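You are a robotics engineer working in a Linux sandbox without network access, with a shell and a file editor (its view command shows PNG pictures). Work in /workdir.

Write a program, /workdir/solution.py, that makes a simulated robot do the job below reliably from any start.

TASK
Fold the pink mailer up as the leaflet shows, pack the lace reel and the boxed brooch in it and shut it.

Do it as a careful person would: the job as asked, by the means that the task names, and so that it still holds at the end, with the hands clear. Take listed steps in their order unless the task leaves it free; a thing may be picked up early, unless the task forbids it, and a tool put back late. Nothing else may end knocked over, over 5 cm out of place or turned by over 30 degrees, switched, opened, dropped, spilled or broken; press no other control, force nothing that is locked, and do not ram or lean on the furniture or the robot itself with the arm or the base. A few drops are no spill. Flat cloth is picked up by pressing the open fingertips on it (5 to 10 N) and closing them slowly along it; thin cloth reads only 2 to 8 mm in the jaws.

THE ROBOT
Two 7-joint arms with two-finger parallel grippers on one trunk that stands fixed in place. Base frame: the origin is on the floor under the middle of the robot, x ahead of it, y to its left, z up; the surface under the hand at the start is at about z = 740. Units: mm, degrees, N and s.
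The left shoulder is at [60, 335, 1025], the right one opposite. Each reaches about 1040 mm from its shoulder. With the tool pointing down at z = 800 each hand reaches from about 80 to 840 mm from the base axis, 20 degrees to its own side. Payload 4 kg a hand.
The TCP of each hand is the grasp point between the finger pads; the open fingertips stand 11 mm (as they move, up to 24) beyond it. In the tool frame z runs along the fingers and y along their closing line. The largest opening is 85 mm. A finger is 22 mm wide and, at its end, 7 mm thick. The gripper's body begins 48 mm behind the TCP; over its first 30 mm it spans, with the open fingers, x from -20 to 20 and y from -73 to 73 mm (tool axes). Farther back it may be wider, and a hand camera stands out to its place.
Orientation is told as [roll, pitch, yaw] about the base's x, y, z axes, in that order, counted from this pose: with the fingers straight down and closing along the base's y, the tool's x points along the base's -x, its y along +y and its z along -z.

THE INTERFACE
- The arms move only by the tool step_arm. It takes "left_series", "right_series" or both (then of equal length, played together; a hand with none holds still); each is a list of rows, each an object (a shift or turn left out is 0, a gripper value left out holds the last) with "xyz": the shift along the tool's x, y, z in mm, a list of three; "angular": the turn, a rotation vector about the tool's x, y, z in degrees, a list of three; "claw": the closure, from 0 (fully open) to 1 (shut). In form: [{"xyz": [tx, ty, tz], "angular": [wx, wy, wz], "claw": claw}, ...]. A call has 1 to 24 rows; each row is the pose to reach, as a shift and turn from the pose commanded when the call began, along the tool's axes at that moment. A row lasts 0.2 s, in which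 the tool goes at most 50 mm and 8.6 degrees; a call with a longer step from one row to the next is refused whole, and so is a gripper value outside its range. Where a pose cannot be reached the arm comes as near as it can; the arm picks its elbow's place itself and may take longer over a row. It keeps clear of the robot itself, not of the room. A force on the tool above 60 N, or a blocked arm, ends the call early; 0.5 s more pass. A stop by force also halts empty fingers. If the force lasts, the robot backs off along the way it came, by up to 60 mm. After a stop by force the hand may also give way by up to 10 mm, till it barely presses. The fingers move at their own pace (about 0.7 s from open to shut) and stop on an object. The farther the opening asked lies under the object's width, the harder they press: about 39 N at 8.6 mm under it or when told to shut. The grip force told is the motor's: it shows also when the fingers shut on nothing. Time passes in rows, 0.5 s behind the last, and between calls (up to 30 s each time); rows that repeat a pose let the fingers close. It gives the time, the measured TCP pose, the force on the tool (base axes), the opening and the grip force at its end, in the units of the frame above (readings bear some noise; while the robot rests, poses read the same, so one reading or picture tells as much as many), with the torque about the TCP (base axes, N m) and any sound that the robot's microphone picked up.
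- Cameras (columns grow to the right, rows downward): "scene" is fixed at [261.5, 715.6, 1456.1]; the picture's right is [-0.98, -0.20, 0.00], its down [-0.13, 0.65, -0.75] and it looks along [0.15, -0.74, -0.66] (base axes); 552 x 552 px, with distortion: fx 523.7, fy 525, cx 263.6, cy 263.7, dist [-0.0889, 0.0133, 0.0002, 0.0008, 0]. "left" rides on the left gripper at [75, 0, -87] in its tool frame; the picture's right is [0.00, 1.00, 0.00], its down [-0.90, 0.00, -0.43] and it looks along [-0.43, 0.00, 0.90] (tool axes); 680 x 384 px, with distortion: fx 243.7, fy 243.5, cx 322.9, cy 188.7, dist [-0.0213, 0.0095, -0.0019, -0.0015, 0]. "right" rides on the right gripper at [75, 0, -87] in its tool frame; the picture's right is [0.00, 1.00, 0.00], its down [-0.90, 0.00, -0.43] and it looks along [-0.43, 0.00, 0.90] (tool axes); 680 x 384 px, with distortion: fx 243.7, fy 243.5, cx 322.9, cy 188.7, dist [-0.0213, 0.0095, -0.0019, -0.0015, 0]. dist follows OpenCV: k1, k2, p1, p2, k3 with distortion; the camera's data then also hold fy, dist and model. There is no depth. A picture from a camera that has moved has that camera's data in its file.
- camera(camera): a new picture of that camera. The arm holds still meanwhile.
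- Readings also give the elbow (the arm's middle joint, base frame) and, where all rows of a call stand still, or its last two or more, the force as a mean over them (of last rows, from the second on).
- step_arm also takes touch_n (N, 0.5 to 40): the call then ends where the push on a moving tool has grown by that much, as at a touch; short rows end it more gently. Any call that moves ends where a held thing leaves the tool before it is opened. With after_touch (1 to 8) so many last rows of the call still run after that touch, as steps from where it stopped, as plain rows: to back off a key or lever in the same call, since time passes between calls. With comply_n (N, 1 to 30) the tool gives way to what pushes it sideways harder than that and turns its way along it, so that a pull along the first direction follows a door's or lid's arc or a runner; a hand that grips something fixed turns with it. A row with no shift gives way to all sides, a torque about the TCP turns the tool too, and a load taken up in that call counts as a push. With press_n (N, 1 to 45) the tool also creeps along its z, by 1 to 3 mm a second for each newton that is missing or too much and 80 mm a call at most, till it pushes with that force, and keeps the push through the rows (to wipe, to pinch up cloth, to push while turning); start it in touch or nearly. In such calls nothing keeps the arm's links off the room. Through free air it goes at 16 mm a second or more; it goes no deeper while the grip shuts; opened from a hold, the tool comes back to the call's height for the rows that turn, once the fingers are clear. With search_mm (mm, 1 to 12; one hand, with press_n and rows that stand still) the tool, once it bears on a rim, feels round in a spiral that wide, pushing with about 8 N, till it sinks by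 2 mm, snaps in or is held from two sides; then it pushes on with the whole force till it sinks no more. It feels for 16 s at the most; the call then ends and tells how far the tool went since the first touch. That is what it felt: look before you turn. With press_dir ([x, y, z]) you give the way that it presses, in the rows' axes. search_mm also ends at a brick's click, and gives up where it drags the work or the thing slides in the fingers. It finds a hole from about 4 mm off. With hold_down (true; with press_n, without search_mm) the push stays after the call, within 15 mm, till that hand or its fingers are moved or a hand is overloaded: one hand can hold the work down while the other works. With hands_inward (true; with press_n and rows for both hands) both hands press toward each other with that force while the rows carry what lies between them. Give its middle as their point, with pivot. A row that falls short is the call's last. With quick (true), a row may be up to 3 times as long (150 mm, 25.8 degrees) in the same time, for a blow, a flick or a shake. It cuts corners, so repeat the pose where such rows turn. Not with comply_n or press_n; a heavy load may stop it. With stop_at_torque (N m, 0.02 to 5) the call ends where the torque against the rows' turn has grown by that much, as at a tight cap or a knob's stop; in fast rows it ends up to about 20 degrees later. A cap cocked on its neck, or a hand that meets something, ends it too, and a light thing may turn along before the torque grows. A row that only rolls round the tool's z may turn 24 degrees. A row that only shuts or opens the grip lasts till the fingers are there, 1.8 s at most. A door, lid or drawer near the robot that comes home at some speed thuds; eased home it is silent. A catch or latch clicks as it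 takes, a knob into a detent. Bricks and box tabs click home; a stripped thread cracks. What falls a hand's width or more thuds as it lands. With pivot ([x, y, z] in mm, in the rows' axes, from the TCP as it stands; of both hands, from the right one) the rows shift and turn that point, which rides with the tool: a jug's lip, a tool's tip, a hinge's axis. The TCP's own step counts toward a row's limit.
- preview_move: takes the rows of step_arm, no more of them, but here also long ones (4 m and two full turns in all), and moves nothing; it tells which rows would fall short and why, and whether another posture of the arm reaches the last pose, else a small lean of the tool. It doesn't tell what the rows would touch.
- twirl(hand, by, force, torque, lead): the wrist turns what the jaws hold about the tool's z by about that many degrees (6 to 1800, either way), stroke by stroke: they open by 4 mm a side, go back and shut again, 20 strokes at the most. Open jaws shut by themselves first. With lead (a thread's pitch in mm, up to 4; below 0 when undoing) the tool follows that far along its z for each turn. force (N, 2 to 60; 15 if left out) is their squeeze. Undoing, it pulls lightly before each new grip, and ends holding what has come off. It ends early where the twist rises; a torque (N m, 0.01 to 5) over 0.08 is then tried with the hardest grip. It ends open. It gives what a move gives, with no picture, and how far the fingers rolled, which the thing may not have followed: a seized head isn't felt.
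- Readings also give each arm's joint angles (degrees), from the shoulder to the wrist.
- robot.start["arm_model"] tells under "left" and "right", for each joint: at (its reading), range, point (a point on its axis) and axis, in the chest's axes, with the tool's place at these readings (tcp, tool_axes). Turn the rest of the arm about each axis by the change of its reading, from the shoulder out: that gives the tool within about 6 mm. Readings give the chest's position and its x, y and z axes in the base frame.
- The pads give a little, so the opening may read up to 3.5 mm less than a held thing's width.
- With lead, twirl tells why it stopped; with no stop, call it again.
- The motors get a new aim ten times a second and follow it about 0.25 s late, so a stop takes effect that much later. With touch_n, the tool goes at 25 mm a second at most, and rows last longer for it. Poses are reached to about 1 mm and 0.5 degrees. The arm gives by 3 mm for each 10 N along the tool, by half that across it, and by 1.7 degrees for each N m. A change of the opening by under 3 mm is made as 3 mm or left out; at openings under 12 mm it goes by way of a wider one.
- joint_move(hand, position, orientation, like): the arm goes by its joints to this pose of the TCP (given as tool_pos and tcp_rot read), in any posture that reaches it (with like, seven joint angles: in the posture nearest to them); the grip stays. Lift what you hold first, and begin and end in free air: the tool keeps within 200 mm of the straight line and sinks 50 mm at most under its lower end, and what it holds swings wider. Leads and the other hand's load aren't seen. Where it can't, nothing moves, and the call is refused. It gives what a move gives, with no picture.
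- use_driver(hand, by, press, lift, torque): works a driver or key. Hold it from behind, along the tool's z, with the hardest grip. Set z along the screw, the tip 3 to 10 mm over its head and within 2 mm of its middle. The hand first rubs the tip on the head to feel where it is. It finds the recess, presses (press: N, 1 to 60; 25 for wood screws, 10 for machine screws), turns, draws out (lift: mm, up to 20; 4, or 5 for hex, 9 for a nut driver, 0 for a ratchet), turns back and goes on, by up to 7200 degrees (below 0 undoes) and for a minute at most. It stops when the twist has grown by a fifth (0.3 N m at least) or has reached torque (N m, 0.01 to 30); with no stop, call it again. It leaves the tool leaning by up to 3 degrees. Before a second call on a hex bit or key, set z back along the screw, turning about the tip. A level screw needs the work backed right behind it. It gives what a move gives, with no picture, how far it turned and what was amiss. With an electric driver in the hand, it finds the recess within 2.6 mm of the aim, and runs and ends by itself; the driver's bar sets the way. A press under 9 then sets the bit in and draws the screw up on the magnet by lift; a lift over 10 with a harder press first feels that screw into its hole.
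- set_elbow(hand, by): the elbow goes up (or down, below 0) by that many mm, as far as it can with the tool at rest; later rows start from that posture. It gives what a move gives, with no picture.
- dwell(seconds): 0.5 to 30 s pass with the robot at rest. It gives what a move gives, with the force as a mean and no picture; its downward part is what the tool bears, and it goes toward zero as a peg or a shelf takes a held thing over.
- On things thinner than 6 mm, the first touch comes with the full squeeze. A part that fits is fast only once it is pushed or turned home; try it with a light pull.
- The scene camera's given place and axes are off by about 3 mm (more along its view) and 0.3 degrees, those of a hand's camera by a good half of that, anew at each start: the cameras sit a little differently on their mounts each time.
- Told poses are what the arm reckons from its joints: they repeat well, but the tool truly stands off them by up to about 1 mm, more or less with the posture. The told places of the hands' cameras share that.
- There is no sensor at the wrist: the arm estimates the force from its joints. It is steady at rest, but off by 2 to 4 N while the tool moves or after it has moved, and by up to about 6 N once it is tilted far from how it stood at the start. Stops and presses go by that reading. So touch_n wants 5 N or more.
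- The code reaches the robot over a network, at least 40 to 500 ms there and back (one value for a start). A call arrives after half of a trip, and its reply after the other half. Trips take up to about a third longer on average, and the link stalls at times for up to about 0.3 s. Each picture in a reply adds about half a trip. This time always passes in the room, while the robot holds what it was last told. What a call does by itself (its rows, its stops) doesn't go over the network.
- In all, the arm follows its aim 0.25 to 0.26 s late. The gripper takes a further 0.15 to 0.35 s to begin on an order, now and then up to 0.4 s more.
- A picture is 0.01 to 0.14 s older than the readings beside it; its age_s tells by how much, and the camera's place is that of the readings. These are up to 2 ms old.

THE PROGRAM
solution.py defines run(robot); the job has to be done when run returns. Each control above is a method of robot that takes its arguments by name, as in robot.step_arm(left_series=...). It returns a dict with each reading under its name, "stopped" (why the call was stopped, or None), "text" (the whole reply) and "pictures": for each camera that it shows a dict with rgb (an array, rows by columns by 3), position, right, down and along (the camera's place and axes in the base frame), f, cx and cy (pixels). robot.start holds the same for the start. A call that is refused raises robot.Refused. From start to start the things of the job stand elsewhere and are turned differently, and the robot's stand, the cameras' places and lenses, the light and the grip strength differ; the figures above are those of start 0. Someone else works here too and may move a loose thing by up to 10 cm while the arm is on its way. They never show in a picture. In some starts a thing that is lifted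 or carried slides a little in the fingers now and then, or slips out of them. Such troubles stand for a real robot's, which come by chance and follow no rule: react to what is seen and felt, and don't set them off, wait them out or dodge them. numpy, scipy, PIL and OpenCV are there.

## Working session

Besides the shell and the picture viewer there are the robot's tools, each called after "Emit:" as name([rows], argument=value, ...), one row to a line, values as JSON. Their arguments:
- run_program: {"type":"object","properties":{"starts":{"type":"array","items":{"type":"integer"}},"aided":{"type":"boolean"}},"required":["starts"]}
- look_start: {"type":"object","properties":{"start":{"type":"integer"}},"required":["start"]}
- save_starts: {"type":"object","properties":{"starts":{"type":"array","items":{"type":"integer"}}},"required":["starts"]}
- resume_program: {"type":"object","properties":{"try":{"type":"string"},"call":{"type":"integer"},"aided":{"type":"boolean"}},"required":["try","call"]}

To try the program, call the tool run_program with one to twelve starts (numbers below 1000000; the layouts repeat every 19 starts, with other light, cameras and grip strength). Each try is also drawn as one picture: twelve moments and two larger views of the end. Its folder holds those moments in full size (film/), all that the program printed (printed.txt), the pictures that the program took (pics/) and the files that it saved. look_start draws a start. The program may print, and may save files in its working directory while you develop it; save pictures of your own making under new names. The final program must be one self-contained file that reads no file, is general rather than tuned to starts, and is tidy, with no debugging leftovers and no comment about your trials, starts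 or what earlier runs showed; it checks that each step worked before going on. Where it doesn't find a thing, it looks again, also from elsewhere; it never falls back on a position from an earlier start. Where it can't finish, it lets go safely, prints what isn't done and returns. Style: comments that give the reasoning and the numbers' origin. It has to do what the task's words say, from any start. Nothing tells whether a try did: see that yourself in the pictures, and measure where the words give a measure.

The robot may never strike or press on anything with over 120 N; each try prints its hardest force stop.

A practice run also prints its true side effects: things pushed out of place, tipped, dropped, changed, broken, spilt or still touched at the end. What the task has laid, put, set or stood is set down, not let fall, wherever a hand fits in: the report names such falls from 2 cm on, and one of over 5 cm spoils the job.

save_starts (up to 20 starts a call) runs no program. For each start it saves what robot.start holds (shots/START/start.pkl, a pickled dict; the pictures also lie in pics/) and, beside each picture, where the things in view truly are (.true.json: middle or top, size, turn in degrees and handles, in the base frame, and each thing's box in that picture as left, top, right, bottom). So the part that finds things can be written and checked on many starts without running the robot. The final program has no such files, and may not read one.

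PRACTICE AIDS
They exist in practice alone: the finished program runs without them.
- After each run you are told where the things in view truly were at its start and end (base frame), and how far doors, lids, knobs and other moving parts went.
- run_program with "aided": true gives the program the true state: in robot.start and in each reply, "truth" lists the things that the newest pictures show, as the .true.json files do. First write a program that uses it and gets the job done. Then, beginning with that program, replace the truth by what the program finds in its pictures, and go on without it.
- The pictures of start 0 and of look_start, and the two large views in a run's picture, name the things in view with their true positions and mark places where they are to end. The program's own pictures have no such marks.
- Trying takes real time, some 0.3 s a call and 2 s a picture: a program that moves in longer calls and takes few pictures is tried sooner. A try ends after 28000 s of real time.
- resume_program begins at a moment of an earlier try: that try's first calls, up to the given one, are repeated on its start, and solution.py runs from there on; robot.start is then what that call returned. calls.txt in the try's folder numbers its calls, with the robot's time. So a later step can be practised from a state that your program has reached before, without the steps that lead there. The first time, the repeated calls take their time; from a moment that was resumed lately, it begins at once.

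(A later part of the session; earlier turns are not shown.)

```bash
cd /workdir && wc -l src/*.py && cat src/p1_geom.py src/p2_vision.py
```

```text
  181 src/p1_geom.py
  299 src/p2_vision.py
  139 src/p3_arms.py
  222 src/p4_job.py
  300 src/p5_fold.py
  256 src/p6_pack.py
   66 src/p7_run.py
 1463 total
import contextlib
import re

import cv2
import numpy as np
from scipy.spatial.transform import Rotation

# ---------------------------------------------------------------------------------------------
# Geometry. Units are mm, degrees, N and s. A side s is +1 for the left and -1 for the right.
# ---------------------------------------------------------------------------------------------

LEFT, RIGHT = 1, -1
HAND = {LEFT: 'left', RIGHT: 'right'}
TABLE_Z = 740.0
DOWN = np.diag([-1.0, 1.0, -1.0])  # the tool's axes with the fingers straight down
TIP = 24.0                         # the shut fingertips stand this far beyond the TCP
# Corners of the shut fingertips from their middle: 22 x 14 at the end, 22 x 26 from 6 mm back.
TIP_CORNERS = np.array([(i * 11, j * y, z) for i in (1, -1) for j in (1, -1)
                        for y, z in ((7, 0), (13, -6))], float)


def vec(*a):
    return np.array(a, float)


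def sin(a):
    return np.sin(np.radians(a))


def cos(a):
    return np.cos(np.radians(a))


def wrap(a, period=360.0):
    return (a + period / 2) % period - period / 2


def rx(a):
    return np.array([[1, 0, 0], [0, cos(a), -sin(a)], [0, sin(a), cos(a)]])


def ry(a):
    return np.array([[cos(a), 0, sin(a)], [0, 1, 0], [-sin(a), 0, cos(a)]])


def rz(a):
    return np.array([[cos(a), -sin(a), 0], [sin(a), cos(a), 0], [0, 0, 1]])


def leaning(a):
    """The way along a panel that leans this far from upright toward the robot."""
    return vec(-sin(a), 0, cos(a))


def from_side(s, rise, roll=0, swing=0):
    """Tool axes of a hand that comes from its own side and points `rise` below the level.

    With roll 0 the camera is on top and the jaws close along x; with roll 90 the camera is
    toward the robot. A swing above 0 turns the fingers toward the robot.
    """
    axes = rz(swing) @ rx(-rise) @ ry(-roll) @ np.array([[0, 1, 0], [0, 0, 1], [1, 0, 0.0]])
    mirror = np.diag([1.0, -1.0, 1.0])
    return axes if s == RIGHT else mirror @ axes @ mirror


def tip_reach(gap):
    """How far the fingertips stand beyond the TCP: they swing on links, 24 mm shut to 11 open."""
    return TIP - 30.3 * (0.997 - np.sqrt(1 - ((gap / 2 + 4.5) / 57.15) ** 2))


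def wrist_room(s, waypoint):
    """Distance of the wrist's centre (309.5 mm behind the TCP) from the shoulder. The elbow's
    range keeps it between 243 and 735 mm."""
    return np.linalg.norm(waypoint[0] - 309.5 * waypoint[1][:, 2] - vec(60, s * 335, 1025))


class Frame:
    """A place on the table with a heading. The mailer's has its origin under the middle of the
    base panel and its x toward the lid."""

    def __init__(self, x, y, yaw):
        self.x, self.y, self.yaw = float(x), float(y), float(yaw)
        self.origin, self.axes = vec(x, y, TABLE_Z), rz(yaw)

    def point(self, p):
        return self.origin + np.asarray(p, float) @ self.axes.T

    def local(self, p):
        return (np.asarray(p, float) - self.origin) @ self.axes

    def tip(self, p, axes, gap=0, at=(0, 0, TIP)):
        """Waypoint (TCP, tool axes, opening) that puts the tool's point `at` on this frame's p."""
        axes = self.axes @ axes
        return self.point(p) - axes @ vec(*at), axes, gap

    def touch(self, p, normal, axes, off=0.0):
        """Waypoint with the shut fingertips' middle abreast of p, and their nearest corner `off`
        in front of the plane through p with this normal."""
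        normal = vec(*normal)
        return self.tip(vec(*p) + normal * (off + np.max(-(TIP_CORNERS @ axes.T) @ normal)), axes)

    def shifted(self, x, y, yaw=0):
        return Frame(*self.point((x, y, 0))[:2], self.yaw + yaw)

    def offset(self, other):
        """Distance and difference of heading to another frame."""
        return np.hypot(self.x - other.x, self.y - other.y), abs(wrap(self.yaw - other.yaw))


# ---------------------------------------------------------------------------------------------
# The mailer's pattern, measured on rectified pictures of the flat blank.
# ---------------------------------------------------------------------------------------------

CARD = 2.8        # thickness; the creases lie at half of it
END_X = 51.6      # creases of the front and the back wall
SIDE_Y = 83.2     # creases of the side walls
EAR_Y = 79.8      # creases of the ears
WING_Y = 72.0     # creases of the lid's wings
LID = 99.4        # from the lid's crease to the tuck flap's
HINGE = np.array([52.0, 0, 63.2])  # the lid's crease once the back wall stands


def make_pattern():
    """name -> (parent, point on the crease, crease axis, outline on the flat blank)."""
    def strip(x0, x1, y):
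        return [(x0, -y), (x1, -y), (x1, y), (x0, y)]

    ear = [(54.5, EAR_Y), (112, EAR_Y), (111, 103.5), (96.5, 128), (58.5, 128), (54.5, 124)]
    wing = [(116.5, WING_Y), (121, 90), (131, 105), (143, 117), (157, 127), (187, 127), (206, WING_Y)]
    tuck = [(214.2, 69), (255, 69), (266, 64), (270.4, 53)]
    pattern = {
        'base': (None, None, None, strip(-END_X, END_X, SIDE_Y)),
        'front': ('base', (-END_X, 0), (0, 1), strip(-113.5, -END_X, EAR_Y)),
        'back': ('base', (END_X, 0), (0, -1), strip(END_X, 114.8, EAR_Y)),
        'lid': ('back', (114.8, 0), (0, -1), strip(114.8, 214.2, WING_Y)),
        'tuck': ('lid', (214.2, 0), (0, -1), tuck + [(x, -y) for x, y in tuck[::-1]]),
    }
    for s in HAND:
        for name, parent, crease, outline in (
                ('back ear', 'back', EAR_Y, ear),
                ('front ear', 'front', EAR_Y, [(-x, y) for x, y in ear]),
                ('wing', 'lid', WING_Y, wing),
                ('outer', 'base', SIDE_Y, [(-53, SIDE_Y), (53, SIDE_Y), (53, 146.3), (-53, 146.3)]),
                ('top', ('outer', s), 146.3, [(-49, 146.3), (49, 146.3), (49, 153), (-49, 153)]),
                ('inner', ('top', s), 153, [(-48.5, 153), (48.5, 153), (46, 214.5), (-46, 214.5)])):
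            pattern[name, s] = (parent, (0, s * crease), (s, 0), [(x, s * y) for x, y in outline])
    return pattern


PATTERN = make_pattern()


def fold(angles):
    """name -> (rotation, shift) from the flat blank to the mailer's frame at these crease angles."""
    placed = {'base': (np.eye(3), vec(0, 0, CARD / 2))}
    for name, (parent, point, axis, _) in PATTERN.items():
        if parent is not None:
            turn, shift = placed[parent]
            angle = angles.get(name, 0.0)
            bend, point = rx(axis[0] * angle) @ ry(axis[1] * angle), vec(*point, 0)
            placed[name] = (turn @ bend, shift + turn @ (point - bend @ point))
    return placed


def along_outline(outline, step):
    """Points round a polygon, about `step` apart, corners included."""
    corners = np.array(outline, float)
    return np.vstack([np.linspace(a, b, int(np.linalg.norm(b - a) / step) + 1, endpoint=False)
                      for a, b in zip(corners, np.roll(corners, -1, 0))])


# The rims of both faces of each panel, which is all that a silhouette can be made of.
RIMS = [(name, np.c_[points, np.full(len(points), z)])
        for name, points in ((n, along_outline(p[3], 4.0)) for n, p in PATTERN.items())
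        for z in (CARD / 2, -CARD / 2)]


def rim_points(frame, angles):
    placed = fold(angles)
    return frame.point(np.vstack([p @ placed[n][0].T + placed[n][1] for n, p in RIMS]))


# ---------------------------------------------------------------------------------------------
# Vision
# ---------------------------------------------------------------------------------------------

class View:
    """A picture with its camera. Colours are judged against the green of the table top in the
    same picture, since exposure and colour cast differ between cameras."""

    def __init__(self, picture, mount=np.zeros(6)):
        self.told = (np.asarray(picture['position'], float),
                     np.array([picture[k] for k in ('right', 'down', 'along')], float))
        self.remount(mount)
        self.focal = vec(picture['f'], picture.get('fy', picture['f']))
        self.centre = vec(picture['cx'], picture['cy'])
        self.lens = picture.get('dist', np.zeros(5))
        self.rgb = cv2.GaussianBlur(np.asarray(picture['rgb'], np.float32), (0, 0), 0.7)
        red, self.green, blue = np.moveaxis(self.rgb, -1, 0)
        # The table is the greenest large thing in any view; the grippers are darker than 45.
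        lit = self.green > min(45, np.median(self.green))
        ratio = red / (self.green + 1)
        table = np.median(self.rgb[lit & (ratio <= np.percentile(ratio[lit], 5) + 0.08)], 0) + 1
        # Zero on the table in light or shade, and linear in the pixel, so blur doesn't shift edges.
        self.red = red - self.green * float(table[0] / table[1])
        self.redness = self.red / (self.green + 10)
        yellowness = (self.green * float(table[2] / table[1]) - blue) / (self.green + 10)
        # Redness is 0 +- 0.04 on the table, about 0.15 on white and 0.35 or more on the card (less
        # where red is overexposed). The wooden floor is as red as the card, but much yellower.
        self.table = (self.redness < 0.075) & (self.green > 0.33 * table[1])
        self.pink = ((self.redness > np.where(red > 240, 0.1, 0.22)) & (red > 0.4 * table[0])
                     & (yellowness < 0.1 * self.redness))

    def remount(self, mount):
        """Correct the told place by a shift along and a turn about the camera's own axes."""
        self.position = self.told[0] + mount[:3] @ self.told[1]
        self.axes = rx(mount[3]) @ ry(mount[4]) @ rz(mount[5]) @ self.told[1]

    def project(self, points):
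        """Pixels of base-frame points; those behind the camera land far outside the picture."""
        p = (np.asarray(points, float) - self.position) @ self.axes.T
        x, y = np.moveaxis(p[..., :2] / np.maximum(p[..., 2:], 5.0), -1, 0)
        k1, k2, p1, p2, k3 = self.lens
        r2 = x * x + y * y
        near = np.minimum(1.0, 3.0 / (r2 + 1e-9))  # the lens model ends at the picture's corners
        r2 = r2 * near
        radial = 1 + r2 * (k1 + r2 * (k2 + r2 * k3))
        u = x * radial + 2 * p1 * x * y * near + p2 * (r2 + 2 * x * x * near)
        v = y * radial + p1 * (r2 + 2 * y * y * near) + 2 * p2 * x * y * near
        return np.clip(np.stack([u, v], -1) * self.focal + self.centre, -8000, 8000)

    def sample(self, image, pixels):
        """The image at these pixels (a 2-d array of them); 0 outside the picture."""
        return cv2.remap(np.asarray(image, np.float32), pixels.astype(np.float32), None, cv2.INTER_LINEAR)

    def plan(self, image, x, y, z):
        """The image as it lies on the level plane at height z, at these grids of x and y."""
        return self.sample(image, self.project(np.dstack([x, y, np.full(x.shape, z)])))


def rings_of(pixels):
    return np.split(pixels, np.cumsum([len(p) for _, p in RIMS])[:-1])


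def cover(view, pixels, scale):
    """Mask of what the mailer with these rim pixels covers, at this scale of the picture."""
    mask = np.zeros([int(scale * n) for n in view.green.shape], np.uint8)
    rings = rings_of(pixels)
    for upper, lower in zip(rings[::2], rings[1::2]):
        hull = cv2.convexHull(np.round(8 * scale * np.vstack([upper, lower])).astype(np.int32))
        cv2.fillConvexPoly(mask, hull, 1, shift=3)
    return mask


def silhouette(view, pixels):
    """Which of the rim's pixels lie on the mailer's silhouette, and their outward normals."""
    height, width = view.green.shape
    mask, rings = cover(view, pixels, 2), rings_of(pixels)  # twice as fine: an edge is 2 pixels wide
    tangent = np.vstack([np.roll(r, -1, 0) - np.roll(r, 1, 0) for r in rings])
    normal = tangent[:, ::-1] * (1, -1) / (np.linalg.norm(tangent, axis=1, keepdims=True) + 1e-9)
    steps = vec(-4, -0.8, 0.8, 4)[:, None]
    covered = view.sample(mask, 2 * (pixels[:, None] + steps * normal[:, None])) > 0.5
    flip = ~covered[:, :2].any(1) & covered[:, 2]
    edge = flip | ~covered[:, 2:].any(1) & covered[:, 1]
    edge &= (pixels > 4).all(1) & (pixels < (width - 5, height - 5)).all(1)
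    normal[flip] *= -1
    return np.flatnonzero(edge), normal[edge]


def card_edges(view, pixels, normals, reach):
    """For each pixel, how far along its normal the nearest step from card to table lies (else nan)."""
    steps = np.arange(-reach - 3, reach + 3.01, 0.5)
    line = pixels[:, None] + steps[:, None] * normals[:, None]
    red, pink, table = (view.sample(image, line) for image in (view.red, view.pink, view.table))
    # The step is where the profile crosses the mean of its values 2.5 pixels to either side.
    excess = red[:, 5:-5] - (red[:, :-10] + red[:, 10:]) / 2
    clean = (pink[:, :-10] > 0.5) & (table[:, 10:] > 0.5)
    crossing = clean[:, :-1] & (excess[:, :-1] >= 0) & (excess[:, 1:] < 0)
    where = steps[5:-6] + 0.5 * excess[:, :-1] / np.maximum(excess[:, :-1] - excess[:, 1:], 1e-6)
    where = np.where(crossing, where, np.inf)
    nearest = where[np.arange(len(where)), np.abs(where).argmin(1)]
    return np.where(np.isfinite(nearest), nearest, np.nan)


def fit_outline(views, draw, guess, spread, reaches=(14, 10, 7, 4, 3, 2, 2)):
    """Fit parameters so that the mailer's silhouette lies on the edges between card and table.

    draw(parameters) gives the rim's pixels in each view; guess and spread are the prior; reaches
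    are the search widths in pixels. Returns parameters, their spread and the number of points hit.
    """
    prior, p = np.diag(1 / np.square(spread)), guess.copy()
    for reach in reaches:
        moved = [draw(p + step) for step in 0.1 * np.eye(len(p))]
        slopes, misses = [np.zeros((0, len(p)))], [np.zeros(0)]
        for k, (view, pixels) in enumerate(zip(views, draw(p))):
            index, normals = silhouette(view, pixels)
            if len(index):
                misses.append(card_edges(view, pixels[index], normals, reach))
                slopes.append(np.stack([((m[k] - pixels)[index] * normals).sum(1) / 0.1 for m in moved], 1))
        slopes, misses = np.vstack(slopes), np.concatenate(misses)
        slopes, misses = slopes[~np.isnan(misses)], misses[~np.isnan(misses)]
        step = np.zeros(len(p))
        for _ in range(6):  # Cauchy weights; neighbours on an edge count as a quarter each
            weight = 0.25 / (1 + ((misses - slopes @ step) / (0.3 * reach)) ** 2)
            information = slopes.T @ (weight[:, None] * slopes) + prior
            step = np.linalg.solve(information, slopes.T @ (weight * misses) + prior @ (guess - p))
        p += step
    return p, np.sqrt(np.diag(np.linalg.inv(information))), int((np.abs(misses - slopes @ step) < 1).sum())


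def fit_area(views, draw, guess, spread):
    """Rough fit from far off: step each parameter while the mailer covers more card and less table."""
    evidence = [1.0 * view.pink - view.table for view in views]

    def score(p):  # a step of one spread has to win 30 pixels
        covered = sum(e[cover(view, pixels, 1) > 0].sum() for e, view, pixels in zip(evidence, views, draw(p)))
        return covered - 30 * np.abs((p - guess) / spread).sum()

    p, best = guess, score(guess)
    for size in (4, 2, 1, 0.5):
        before = -np.inf
        while best > before:
            before = best
            for step in size * np.diag(spread):
                best, p = max((best, p), *((score(q), q) for q in (p + step, p - step)), key=lambda c: c[0])
    return p


class Sighting:
    """The mailer's place, and the angles of the creases in `free` (name -> spread), from pictures.
    `sway` is the spread of its place beforehand."""

    def __init__(self, views, frame, angles, free=None, sway=6):
        free = free or {}

        def draw(p):
            points = rim_points(Frame(*p[:3]), {**angles, **dict(zip(free, p[3:]))})
            return [view.project(points) for view in views]

        spread = vec(sway, sway, sway / 2, *free.values())
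        rough = fit_area(views, draw, vec(frame.x, frame.y, frame.yaw, *(angles.get(n, 0) for n in free)), spread)
        p, spread, self.support = fit_outline(views, draw, rough, spread)
        self.frame = Frame(*p[:3])
        self.angles = {**angles, **dict(zip(free, p[3:]))}
        self.spread = dict(zip(['x', 'y', 'yaw', *free], spread))


def calibrate(views, frame):
    """The hand cameras' mounts and the flat blank's place, from views (side -> list) taken with
    different turns of the wrists: a mount's error turns with the wrist, and the blank stays."""
    def mounts(p):
        return {LEFT: p[3:9], RIGHT: p[9:15]}

    def draw(p):
        points = rim_points(Frame(*p[:3]), {})
        for s in HAND:
            for view in views[s]:
                view.remount(mounts(p)[s])
        return [view.project(points) for s in HAND for view in views[s]]

    mount_spread = [2.0] * 3 + [0.2] * 3  # as the robot's description gives it
    p, _, support = fit_outline([view for s in HAND for view in views[s]], draw,
                                vec(frame.x, frame.y, frame.yaw, *[0] * 12), vec(10, 10, 5, *2 * mount_spread))
    return mounts(p), Frame(*p[:3]), support


def table_grid(step):
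    """x and y of a grid over all of the table that the hands can reach."""
    return np.meshgrid(np.arange(100, 900, step), np.arange(-700, 700, step), indexing='ij')


def find_blank(views):
    """Rough place of the flat blank: its outline is matched with a plan of card against table."""
    step, half = 5.0, 62
    x, y = table_grid(step)
    plan = np.clip(sum(v.plan(1.0 * v.pink - v.table, x, y, TABLE_Z + CARD) for v in views), -1, 1)
    plan = np.pad(plan, half)
    best = (-np.inf, None)
    for yaw in range(0, 360, 4):
        shape = np.zeros((2 * half + 1, 2 * half + 1), np.float32)
        for _, _, _, outline in PATTERN.values():
            corners = np.array(outline, float) @ rz(yaw)[:2, :2].T / step + half
            cv2.fillConvexPoly(shape, np.round(8 * corners[:, ::-1]).astype(np.int32), 1, shift=3)
        shape = 2 * shape - cv2.dilate(shape, np.ones((11, 11)))  # card +1, a band round it -1
        score = cv2.matchTemplate(plan, shape, cv2.TM_CCORR) / np.abs(shape).sum()
        cell = np.unravel_index(score.argmax(), score.shape)
        if score[cell] > best[0]:
            best = (score[cell], Frame(x[cell], y[cell], wrap(yaw)))
    return best[1] if best[0] > 0.5 else None


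def find_table_edge(views):
    """x of the table's near edge as a line (slope, intercept) over y, from views straight above it."""
    x, y = table_grid(2.0)
    found = []
    for view in views:
        top = view.plan(view.table, x, y, TABLE_Z) > 0.5
        # Pieces of the table are large; stray greenish spots on the floor or the stand are not.
        _, labels, stats, _ = cv2.connectedComponentsWithStats(
            cv2.morphologyEx(top.astype(np.uint8), cv2.MORPH_OPEN, np.ones((7, 7))))
        top = (labels > 0) & (stats[labels, cv2.CC_STAT_AREA] > 6000)
        beyond = view.plan(~view.pink, x, y, TABLE_Z) > 0.5  # in view, and not the card's overhang
        found += [(y[i, j], x[i, j]) for j, i in enumerate(top.argmax(0))
                  if i >= 8 and beyond[i - 8:i - 2, j].all() and abs(y[i, j] - view.position[1]) < 350]
    if len(found) < 80:
        return None
    y, x = np.array(found).T
    near = np.abs(x - np.percentile(x, 30)) < 20
    for width in (10, 5, 3):
        line = np.polyfit(y[near], x[near], 1)
        near = np.abs(np.polyval(line, y) - x) < width
        if near.sum() < 80:
            return None
    return line


ITEM_WIDTH, ITEM_HEIGHT = 54.0, 18.0  # both the reel and the brooch's box
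ITEM_SCORE = 0.55                     # their outlines score 0.65 to 0.9, anything else under 0.45


def fit_item(view, x, y, z, shape, reach=14):
    """(score, Frame) of the 'round' or 'square' top at height z near x, y. Both tops are lighter
    than their sides, the table and the card; a score of 1 is a strong step all round."""
    margin = reach + 42
    gx, gy = np.meshgrid(x + np.arange(-margin, margin + 1), y + np.arange(-margin, margin + 1), indexing='ij')
    light = np.log(cv2.GaussianBlur(view.plan(view.green, gx, gy, z), (0, 0), 0.8) + 10)
    slope = np.stack(np.gradient(light))
    slope /= np.linalg.norm(slope, axis=0) + 0.02  # so that a shadow's edge can't outweigh the rest
    if shape == 'round':
        normals = np.c_[cos(np.arange(0, 360, 5)), sin(np.arange(0, 360, 5))]
        points, yaws = ITEM_WIDTH / 2 * normals, [0]
    else:
        normals = np.repeat([(1, 0), (0, 1), (-1, 0), (0, -1)], 18, 0)
        points = ITEM_WIDTH / 2 * normals + np.tile(np.linspace(-24, 24, 18), 4)[:, None] * normals[:, ::-1]
        yaws = range(-45, 45, 2)
    best = (-1.0, None)
    for yaw in yaws:
        turn = rz(yaw)[:2, :2].T
        corners = np.round(points @ turn).astype(int) + 42
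        score = sum(-np.tensordot(n, slope[:, i:i + 2 * reach + 1, j:j + 2 * reach + 1], 1)
                    for (i, j), n in zip(corners, normals @ turn)) / len(points)
        i, j = np.unravel_index(score.argmax(), score.shape)
        if score[i, j] > best[0]:
            best = (score[i, j], Frame(x + i - reach, y + j - reach, yaw))
    return best


def find_rose(view, item):
    """x and y of the rose on this thing's top; the origin if there is none. Unlike the outline, it
    shows in the hand's shade too. It covers 75 mm2 or more, with a redness of 0.5 or more."""
    x, y = np.meshgrid(item.x + np.arange(-22, 23), item.y + np.arange(-22, 23))
    red = view.plan(np.clip(view.redness, 0, 0.9) * (view.green > 15), x, y, TABLE_Z + ITEM_HEIGHT)
    rose = red > max(0.3, 0.7 * np.percentile(red, 99))
    return vec(x[rose].mean(), y[rose].mean()) if rose.sum() > 20 else vec(0, 0)


def find_items(views):
    """shape -> Frame of the reel and the brooch's box where they lie on the table. Both bear a
    small rose, and unlike the leaflet's drawings they have bare table round them."""
    def ring(inner, outer):
        radius = np.hypot(*np.mgrid[-outer:outer + 1:2, -outer:outer + 1:2])
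        inside = (radius >= inner) & (radius <= outer)
        return inside / inside.sum()

    x, y = table_grid(2.0)
    z = TABLE_Z + ITEM_HEIGHT
    best = {}
    for view in views:
        red = view.plan(np.clip(view.redness, 0, 0.8) * (view.green > 45), x, y, z)
        rose = cv2.filter2D(red, -1, ring(0, 4)) - cv2.filter2D(red, -1, ring(14, 18))
        bare = cv2.filter2D(view.plan(view.table, x, y, z), -1, ring(44, 60))
        card = cv2.filter2D(view.plan(view.pink, x, y, z), -1, ring(34, 40))
        peak = (rose > 0.1) & (rose == cv2.dilate(rose, np.ones((21, 21))))
        for i, j in np.argwhere(peak & (bare > 0.3) & (card < 0.3)):
            score, place, shape = max(((*fit_item(view, x[i, j], y[i, j], z, shape), shape)
                                       for shape in ('round', 'square')), key=lambda fit: fit[0])
            if score > best.get(shape, (ITEM_SCORE,))[0]:
                best[shape] = (score, place)
    return {shape: place for shape, (_, place) in best.items()}
```

```bash
cd /workdir && cat src/p3_arms.py && cat dev/build.py
```

```text
# ---------------------------------------------------------------------------------------------
# Arms
# ---------------------------------------------------------------------------------------------

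class Failed(Exception):
    """A step didn't work and can't be put right."""


class Slipped(Exception):
    """The thing being carried has left the jaws."""


class Arms:
    """Moves by absolute waypoints (TCP, tool axes, opening); a None in one keeps the last value."""

    def __init__(self, robot):
        self.robot, self.now = robot, robot.start
        self.aim = {s: self.pose(s) for s in HAND}  # the commanded poses, which rows count from
        self.strained = set()  # hands whose commanded pose is only estimated, after a push
        self.mounts = {s: np.zeros(6) for s in HAND}
        self.clicks = 0

    def pose(self, s):
        turn = Rotation.from_euler('xyz', self.now[HAND[s] + '_tcp_rot'], degrees=True)
        return vec(*self.now[HAND[s] + '_tool_pos']), turn.as_matrix() @ DOWN

    def force(self, s):
        return vec(*self.now[HAND[s] + '_force'])

    def gap(self, s):
        return self.now[HAND[s] + '_finger_gap']

    def squeeze(self, s):
        return self.now[HAND[s] + '_finger_force']

    def joints(self, s):
        return self.now[HAND[s] + '_joint angles']

    def load(self, s):
        return np.linalg.norm(self.force(s))

    def miss(self, s):
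        return np.linalg.norm(self.pose(s)[0] - self.aim[s][0])

    def settle(self, s):
        """In free air, and after a stop, the measured pose is the commanded one."""
        self.aim[s] = self.pose(s)
        self.strained.discard(s)

    def note(self, reply):
        self.now = reply
        self.clicks += str(reply.get('heard', '')).count('click')

    def view(self, s):
        return View(self.robot.camera(camera=HAND[s])['pictures'][HAND[s]], self.mounts[s])

    def wait(self, seconds):
        self.note(self.robot.dwell(seconds=seconds))

    def grip(self, s, gap):
        """In a call of its own, so that the fingers are there before the arm goes on."""
        self.move({s: [(None, None, gap)] * 2})

    def release(self, s, gap):
        """Open, and end a push, so that the hand doesn't dive when it comes free."""
        self.move({s: [(*self.pose(s), gap)] * 3})

    def press(self, s, newtons, rows=3, hold=True, turn=np.eye(3)):
        """Bear straight down; with hold the push stays while the other hand works."""
        position, axes = self.aim[s]
        self.play({s: [(position, turn @ axes, None)] * rows}, press_n=newtons, hold_down=hold,
                  press_dir=(axes.T @ vec(0, 0, -1)).tolist())
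        self.settle(s)
        self.strained.add(s)
        if hold:  # the arm gives 3 mm for 10 N
            self.aim[s] = self.aim[s][0] - 0.3 * self.force(s) * (0.5, 0.5, 1), turn @ axes

    def move(self, paths, mm=45, deg=8.4, **options):
        """Play each hand's waypoints together, leg by leg, at most mm and deg to a row of 0.2 s.
        Returns False if a touch ended the move."""
        rows = {s: [] for s in paths}
        last = dict(self.aim)
        for k in range(max(map(len, paths.values()))):
            legs, count = {}, 1
            for s, path in paths.items():
                position, axes, gap = path[min(k, len(path) - 1)]
                position = last[s][0] if position is None else position
                axes = last[s][1] if axes is None else axes
                shift, turn = position - last[s][0], Rotation.from_matrix(last[s][1].T @ axes).as_rotvec()
                legs[s], last[s] = (*last[s], shift, turn, gap), (position, axes)
                size = max(np.linalg.norm(shift) / mm, np.degrees(np.linalg.norm(turn)) / deg)
                count = max(count, int(np.ceil(size - 1e-6)))
            for s, (position, axes, shift, turn, gap) in legs.items():
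                rows[s] += [(position + f * shift, axes @ Rotation.from_rotvec(f * turn).as_matrix(), gap)
                            for f in np.arange(1, count + 1) / count]
        return self.play(rows, **options)

    def play(self, rows, carrying=False, **options):
        for first in range(0, max(map(len, rows.values())), 24):
            series = {}
            for s, path in rows.items():
                origin, start = self.aim[s]
                series[HAND[s] + '_series'] = [
                    {'xyz': ((position - origin) @ start).tolist(),
                     'angular': Rotation.from_matrix(start.T @ axes).as_rotvec(degrees=True).tolist(),
                     **({} if gap is None else {'claw': float(np.clip(1 - gap / 85, 0, 1))})}
                    for position, axes, gap in path[first:first + 24]]
                self.aim[s] = path[first:first + 24][-1][:2]
            self.note(self.robot.step_arm(**series, **options))
            stopped = self.now['stopped'] or ''
            short = re.search(r'out of reach.*?row (\d+).*?short by ([\d.]+) mm', self.now['text'])
            for s in rows:
                if stopped or short or (s in self.strained and self.load(s) < 6):
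                    self.settle(s)
            if 'held thing' in stopped and carrying:
                raise Slipped
            # The rest still has to be played if only a flap has passed between the jaws, or if a
            # joint's stop has kept a hand a few mm from one row.
            if 'held thing' in stopped or (short and not stopped and float(short.group(2)) < 12):
                row = re.search(r'row (\d+)', stopped) or short
                first += int(row.group(1)) - bool(stopped) if row else 0
                return self.move({s: path[first:] for s, path in rows.items()}, carrying=carrying, **options)
            if stopped and 'touch_n' in options:
                return False
            if stopped or short:
                raise Failed(stopped or 'a hand cannot reach its place')
            if 'press_n' not in options and any(self.load(s) < 6 and self.miss(s) > 25 for s in rows):
                raise Failed('a hand did not get where it was sent')
        return True

    def take_posture(self, s, position, axes, joints):
        """Go there in the posture nearest to these joint angles, or stay if the robot finds no way."""
        turn = Rotation.from_matrix(axes @ DOWN.T).as_euler('xyz', degrees=True)
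        with contextlib.suppress(self.robot.Refused):
            self.note(self.robot.joint_move(hand=HAND[s], position=position.tolist(),
                                            orientation=turn.tolist(), like=list(joints)))
            self.settle(s)

"""build.py steps(comma list | a..b) [run_dir state_name] [+extra.py]   or   build.py final"""
import sys,glob,pickle,base64,re
args=[a for a in sys.argv[1:] if not a.startswith('+')]; extra=''.join(open(a[1:]).read() for a in sys.argv[1:] if a.startswith('+'))
src=''.join(open(f).read() for f in sorted(glob.glob('/workdir/src/p*.py')))
if args[0]=='final':
    open('/workdir/solution.py','w').write(src.rstrip()+'\n'); sys.exit()
steps=args[0].split(',')
if '..' in args[0]:
    order=re.findall(r'\(Job\.(\w+),',src); a,b=args[0].split('..'); steps=order[order.index(a) if a else 0:order.index(b)+1 if b else None]
n,st=0,None
if len(args)>1:
    d=glob.glob('/workdir/runs/%s*'%args[1])[0]; S=pickle.load(open(d+'/states.pkl','rb')); n,st=S[args[2] if len(args)>2 else steps[0] if steps[0] in S else 'end']
    st=base64.b64encode(st).decode(); print('resume',d.split('/')[-1],'call',n)
open('/workdir/solution.py','w').write(src+open('/workdir/dev/harness.py').read()+extra+'\nRUN_STEPS=%r\nFIRST_CALL=%d\nSTATE=%r\n'%(steps,n,st))
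print(steps)
```

```bash
cd /workdir && cat src/p4_job.py
```

```text
# ---------------------------------------------------------------------------------------------
# The job
#
# A crease gives at about 0.16 N m and springs back to 0.52 (at once) or 0.59 (held for a few
# seconds) of the angle that it was bent to; friction lets it rest up to 14 degrees below that.
# So flaps that have to stay square by themselves are bent to 160 or 170 degrees. The mailer weighs
# next to nothing: one hand always holds it down while the other folds.
# ---------------------------------------------------------------------------------------------

UP = (0, 0, 1)
# Joint angles for a hand from above and from the side: the elbow is up and a little inward, and the
# wrist is bent backward. Bent forward, the last joint's stop would force the elbow out to the wall.
POSTURE_ABOVE = (44, 26, 41, 85, 162, -93, 0)
POSTURE_SIDE = (5, 46, 40, 115, 108, -84, -13)
# For a hand close in front of the robot, with the wrist bent forward: that keeps the elbow off the mast.
POSTURE_NEAR = (25, 20, -40, 110, 15, 65, 110)
PIVOT = 45         # x of the centre of the smallest circle round the blank (radius 235)
OVERHANG_X = 84    # base's middle behind the table's edge: the front wall overhangs by 30 mm
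NEAREST_EDGE = 215 # the robot's plate is level with the table and ends at x = 163: nearer, no hand fits between
FLUSH_X = 142      # base's middle behind such an edge: a finger can stand before the front wall
BEHIND = (45, 0, 40)  # slant of a hand that holds the back wall down: 13 mm behind the base when that is upright
ROOM = (258, 705)  # wanted range of wrist_room
SURVEY = ((400, 200), (520, 330), (340, 300), (560, 150))  # x and y of the posts to search from
ITEM_NAME = {'round': 'lace reel', 'square': 'boxed brooch'}
# Where the things are set down in the box. The wings hang down to |y| = 60, and the jaws round the
# brooch need room beside the reel, so they hold it in front of its middle. Both sink inward by 3 mm.
SLOT = {'round': (20, 29), 'square': (-10, 35)}
GRIP_X = {'round': 0, 'square': -11}
# The open hand's outermost points from the TCP: fingertips, links, camera and the block behind it.
HAND_CORNERS = np.array([(0, y * s, z) for s in HAND for y, z in ((50, 10), (73, -25), (73, -60))]
                        + [(70, 0, -85), (102, 0, -100), (-55, 0, -100)], float)


class Job:
    def __init__(self, robot):
        self.arms = Arms(robot)
        self.start_views = [View(picture) for picture in robot.start['pictures'].values()]
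        self.frame = None      # the mailer's place
        self.angles = {}       # its creases, as last seen or expected
        self.edge = None       # the table's near edge
        self.overhang = True   # whether there is room for the blank to overhang it
        self.items = {}        # shape -> Frame
        self.lifter = RIGHT    # the hand that lifts the front edge; the other one holds
        self.closer = LEFT     # the hand that swings the lid

    # -- Postures -------------------------------------------------------------------------------

    def side_post(self, s):
        """Waypoint from which this hand's camera sees the whole mailer."""
        return self.frame.tip((-10, s * 215, 100), from_side(s, 40, 0, -8))

    def bend_wrist(self, s, posture, axes=DOWN):
        """Take up this posture if the wrist is bent the other way. The hand swings wide and may sink
        by 50 mm, so that is done high above the upright lid; and elsewhere if the robot finds no way."""
        arms, z = self.arms, TABLE_Z + 315
        if arms.joints(s)[5] * posture[5] > 0:
            return
        near = vec(*self.frame.point((0, s * 150, 0))[:2], z) if self.frame else vec(400, arms.pose(s)[0][1], z)
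        posts = [near] + [vec(x, s * y, z) for x, y in SURVEY]
        for start, end in zip([near] + posts, posts):
            arms.move({s: [(start, None, None)]})
            arms.take_posture(s, end, axes, posture)
            if arms.joints(s)[5] * posture[5] > 0:
                return
        raise Failed('the %s wrist could not be turned over' % HAND[s])

    def mind_wrist(self, s):
        """An upright hand is nearly in line with its forearm, and may have come out bent forward."""
        self.bend_wrist(s, POSTURE_SIDE, from_side(s, 60, 45))

    def mind_elbow(self, s):
        """At the side post, take up the posture again if the elbow has wandered off."""
        if np.abs(np.subtract(self.arms.joints(s), POSTURE_SIDE))[[2, 5]].max() > 18:
            self.arms.take_posture(s, *self.side_post(s)[:2], POSTURE_SIDE)

    # -- Looking --------------------------------------------------------------------------------

    def sight(self, sides, free=None):
        """Update the mailer's place and the free creases from these hands' cameras."""
        seen = Sighting([self.arms.view(s) for s in sides], self.frame, self.angles, free)
        if seen.support < 40:
            raise Failed('the mailer is not seen where it should be')
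        self.frame, self.angles = seen.frame, seen.angles
        return seen

    def sight_creases(self, s, free):
        """Update only the creases, where the mailer is held and too little of it shows to place it by."""
        self.angles = Sighting([self.arms.view(s)], self.frame, self.angles, free, sway=1.5).angles
        return self.angles

    def look_down(self, x, y, middle=0):
        """Both cameras' views from high up, y to either side of the middle. With the hands pitched
        back, they look almost straight down and see the table's edge too."""
        arms, axes = self.arms, ry(18) @ DOWN
        for s in HAND:
            self.bend_wrist(s, POSTURE_ABOVE, axes)
        arms.move({s: [(vec(*arms.aim[s][0][:2], 1030), None, 85), (vec(x, middle + s * y, 1030), axes, 85)] for s in HAND})
        return [arms.view(s) for s in HAND]

    def survey(self):
        """Find the blank, the table's edge and the two things."""
        views, blank = list(self.start_views), None
        for x, y in SURVEY:
            above = self.look_down(x, y)
            views += above
            blank = find_blank(above) or find_blank(views)
            self.edge = find_table_edge(above) if self.edge is None else self.edge
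            self.items = {**self.items, **find_items(above)}
            if len(self.items) < 2:
                self.items = {**find_items(self.start_views), **self.items}
            if blank and self.edge is not None and len(self.items) == 2:
                self.frame = Sighting(above, blank, {}).frame
                return True
        raise Failed('the blank, the table edge, the reel or the brooch was not found')

    # -- Bringing the blank to the table's edge ---------------------------------------------------

    @staticmethod
    def corner(frame, sx, sy, clearance, z):
        """Waypoint with the upright fingertips in the notch between an ear and a side wall."""
        axes = frame.axes.T @ DOWN
        half = (TIP_CORNERS[::2] @ axes.T).max(0)
        return frame.tip((sx * (53 + half[0] + clearance), sy * (128 + half[1] + clearance), z), axes)

    def plan_stroke(self, goal):
        """(corners by side, frames to pass) of the stroke that turns the blank nearest to the goal.

        Two fingers in opposite notches cage the blank. It is first slid to where it can turn
        clear of the things and with both fingers over the table, and then turned."""
        yaw = wrap(self.frame.yaw - goal.yaw)
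        # The blank's circle and half a thing's diagonal make 275 mm.
        places = [place for place in (Frame(np.polyval(self.edge, goal.y) + 160, goal.y + y, goal.yaw) for y in (0, 35, -35))
                  if place.y == goal.y or all(place.offset(item)[0] > 275 for item in self.items.values())]

        def between(a, b):
            count = int(max(a.offset(b)[0] / 22, a.offset(b)[1] / 6)) + 1
            return [Frame(a.x + f * (b.x - a.x), a.y + f * (b.y - a.y), a.yaw + f * wrap(b.yaw - a.yaw))
                    .shifted(-PIVOT, 0) for f in np.arange(1, count + 1) / count]

        def possible(corners, frames):
            for frame in frames:
                at = {s: self.corner(frame, *corners[s], 1.5, 0) for s in HAND}
                if at[LEFT][0][1] - at[RIGHT][0][1] < 70 or not all(  # the arms must not cross
                        ROOM[0] < wrist_room(s, at[s]) < ROOM[1]
                        and at[s][0][0] > np.polyval(self.edge, at[s][0][1]) + 8 for s in HAND):
                    return False
            return True

        start = self.frame.shifted(PIVOT, 0)
        for left in np.linspace(0, yaw, int(abs(yaw) / 3) + 2)[:-1]:
            for place in places:
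                via = place.shifted(0, 0, yaw) if abs(yaw) > 12 else start
                end = place.shifted(0, 0, left) if left else goal.shifted(PIVOT, 0)
                frames = between(start, via) + between(via, end)
                for sx, sy in ((-self.lifter, 1), (self.lifter, 1), (1, -1), (-1, -1)):
                    corners = {LEFT: (sx, sy), RIGHT: (-sx, -sy)}
                    if possible(corners, [self.frame] + frames):
                        return corners, frames
        raise Failed('the hands cannot reach round the blank')

    def sight_blank(self):
        """Look at the flat blank with both cameras, and search for it if it has been moved."""
        views = {s: self.arms.view(s) for s in HAND}
        both = list(views.values())
        guesses = [self.frame] + [frame for frame in [find_blank(both)] if frame]
        seen = max((Sighting(both, frame, {}) for frame in guesses), key=lambda seen: seen.support)
        if seen.support < 150:
            self.survey()
        else:
            self.frame = seen.frame
        return views

    def move_apart(self, goals):
        """Both hands to these waypoints, passing each other 220 mm apart: the wrists touch at 125."""
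        def spread(at):
            more = max(220 - (at[LEFT][0][1] - at[RIGHT][0][1]), 0) / 2
            return {s: (at[s][0] + vec(0, s * more, 0), at[s][1], 0) for s in HAND}

        stops = spread(self.arms.aim), spread(goals), goals
        self.arms.move({s: [stop[s] for stop in stops] for s in HAND})

    def place_blank(self):
        """Slide the blank between the two things, with its front wall over the table's edge:
        card this thin can't be got hold of on the bare top."""
        arms = self.arms
        ys = np.arange(-200, 201, 2.0)
        room = np.min([np.abs(ys - item.y) for item in self.items.values()], 0)
        y = ys[np.argmax(np.minimum(room, 320) - 0.2 * np.abs(ys))]
        self.lifter = RIGHT if y > 0 else LEFT  # the far hand, which has room for its wrist
        edge = np.polyval(self.edge, y)
        self.overhang = edge > NEAREST_EDGE
        goal = Frame(edge + (OVERHANG_X if self.overhang else FLUSH_X), y, -np.degrees(np.arctan(self.edge[0])))
        # The blank trails the fingers by about 5 mm.
        for _ in range(8):
            corners, frames = self.plan_stroke(goal.shifted(-3, 0))
            before = self.frame
            self.move_apart({s: self.corner(before, *corners[s], 9, 110) for s in HAND})
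            self.sight_blank()
            if self.frame.offset(before)[0] > 15 or self.frame.offset(before)[1] > 6:
                continue
            corners, frames = self.plan_stroke(goal.shifted(-3, 0))
            stops = [(self.frame, 9, 60), (self.frame, 9, 8), (self.frame, 9, -0.5), (self.frame, 5, -0.5),
                     (self.frame, 1.5, -0.5), *[(frame, 1.5, -0.5) for frame in frames],
                     (frames[-1], 1.5, -0.5), (frames[-1], 9, 0), (frames[-1], 9, 30), (frames[-1], 9, 120)]
            arms.move({s: [self.corner(f, *corners[s], clearance, z) for f, clearance, z in stops] for s in HAND})
            self.frame = frames[-1]
            views = self.sight_blank()
            x, y, _ = goal.local(self.frame.origin)
            if abs(x) < 8 and abs(y) < 15 and self.frame.offset(goal)[1] < 5:
                return self.calibrate_cameras(views)
        raise Failed('the blank could not be brought to the table edge')

    def calibrate_cameras(self, views):
        """The folds need the mailer's place to about 1.5 mm; a camera's mount alone is off by more."""
        arms = self.arms
        arms.move({s: [self.frame.tip((20, s * 170, 130), from_side(s, 50))] for s in HAND})
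        mounts, frame, support = calibrate({s: [views[s], arms.view(s)] for s in HAND}, self.frame)
        if support < 400:
            raise Failed('the blank is not seen well enough')
        arms.mounts, self.frame = mounts, frame
        return True
```

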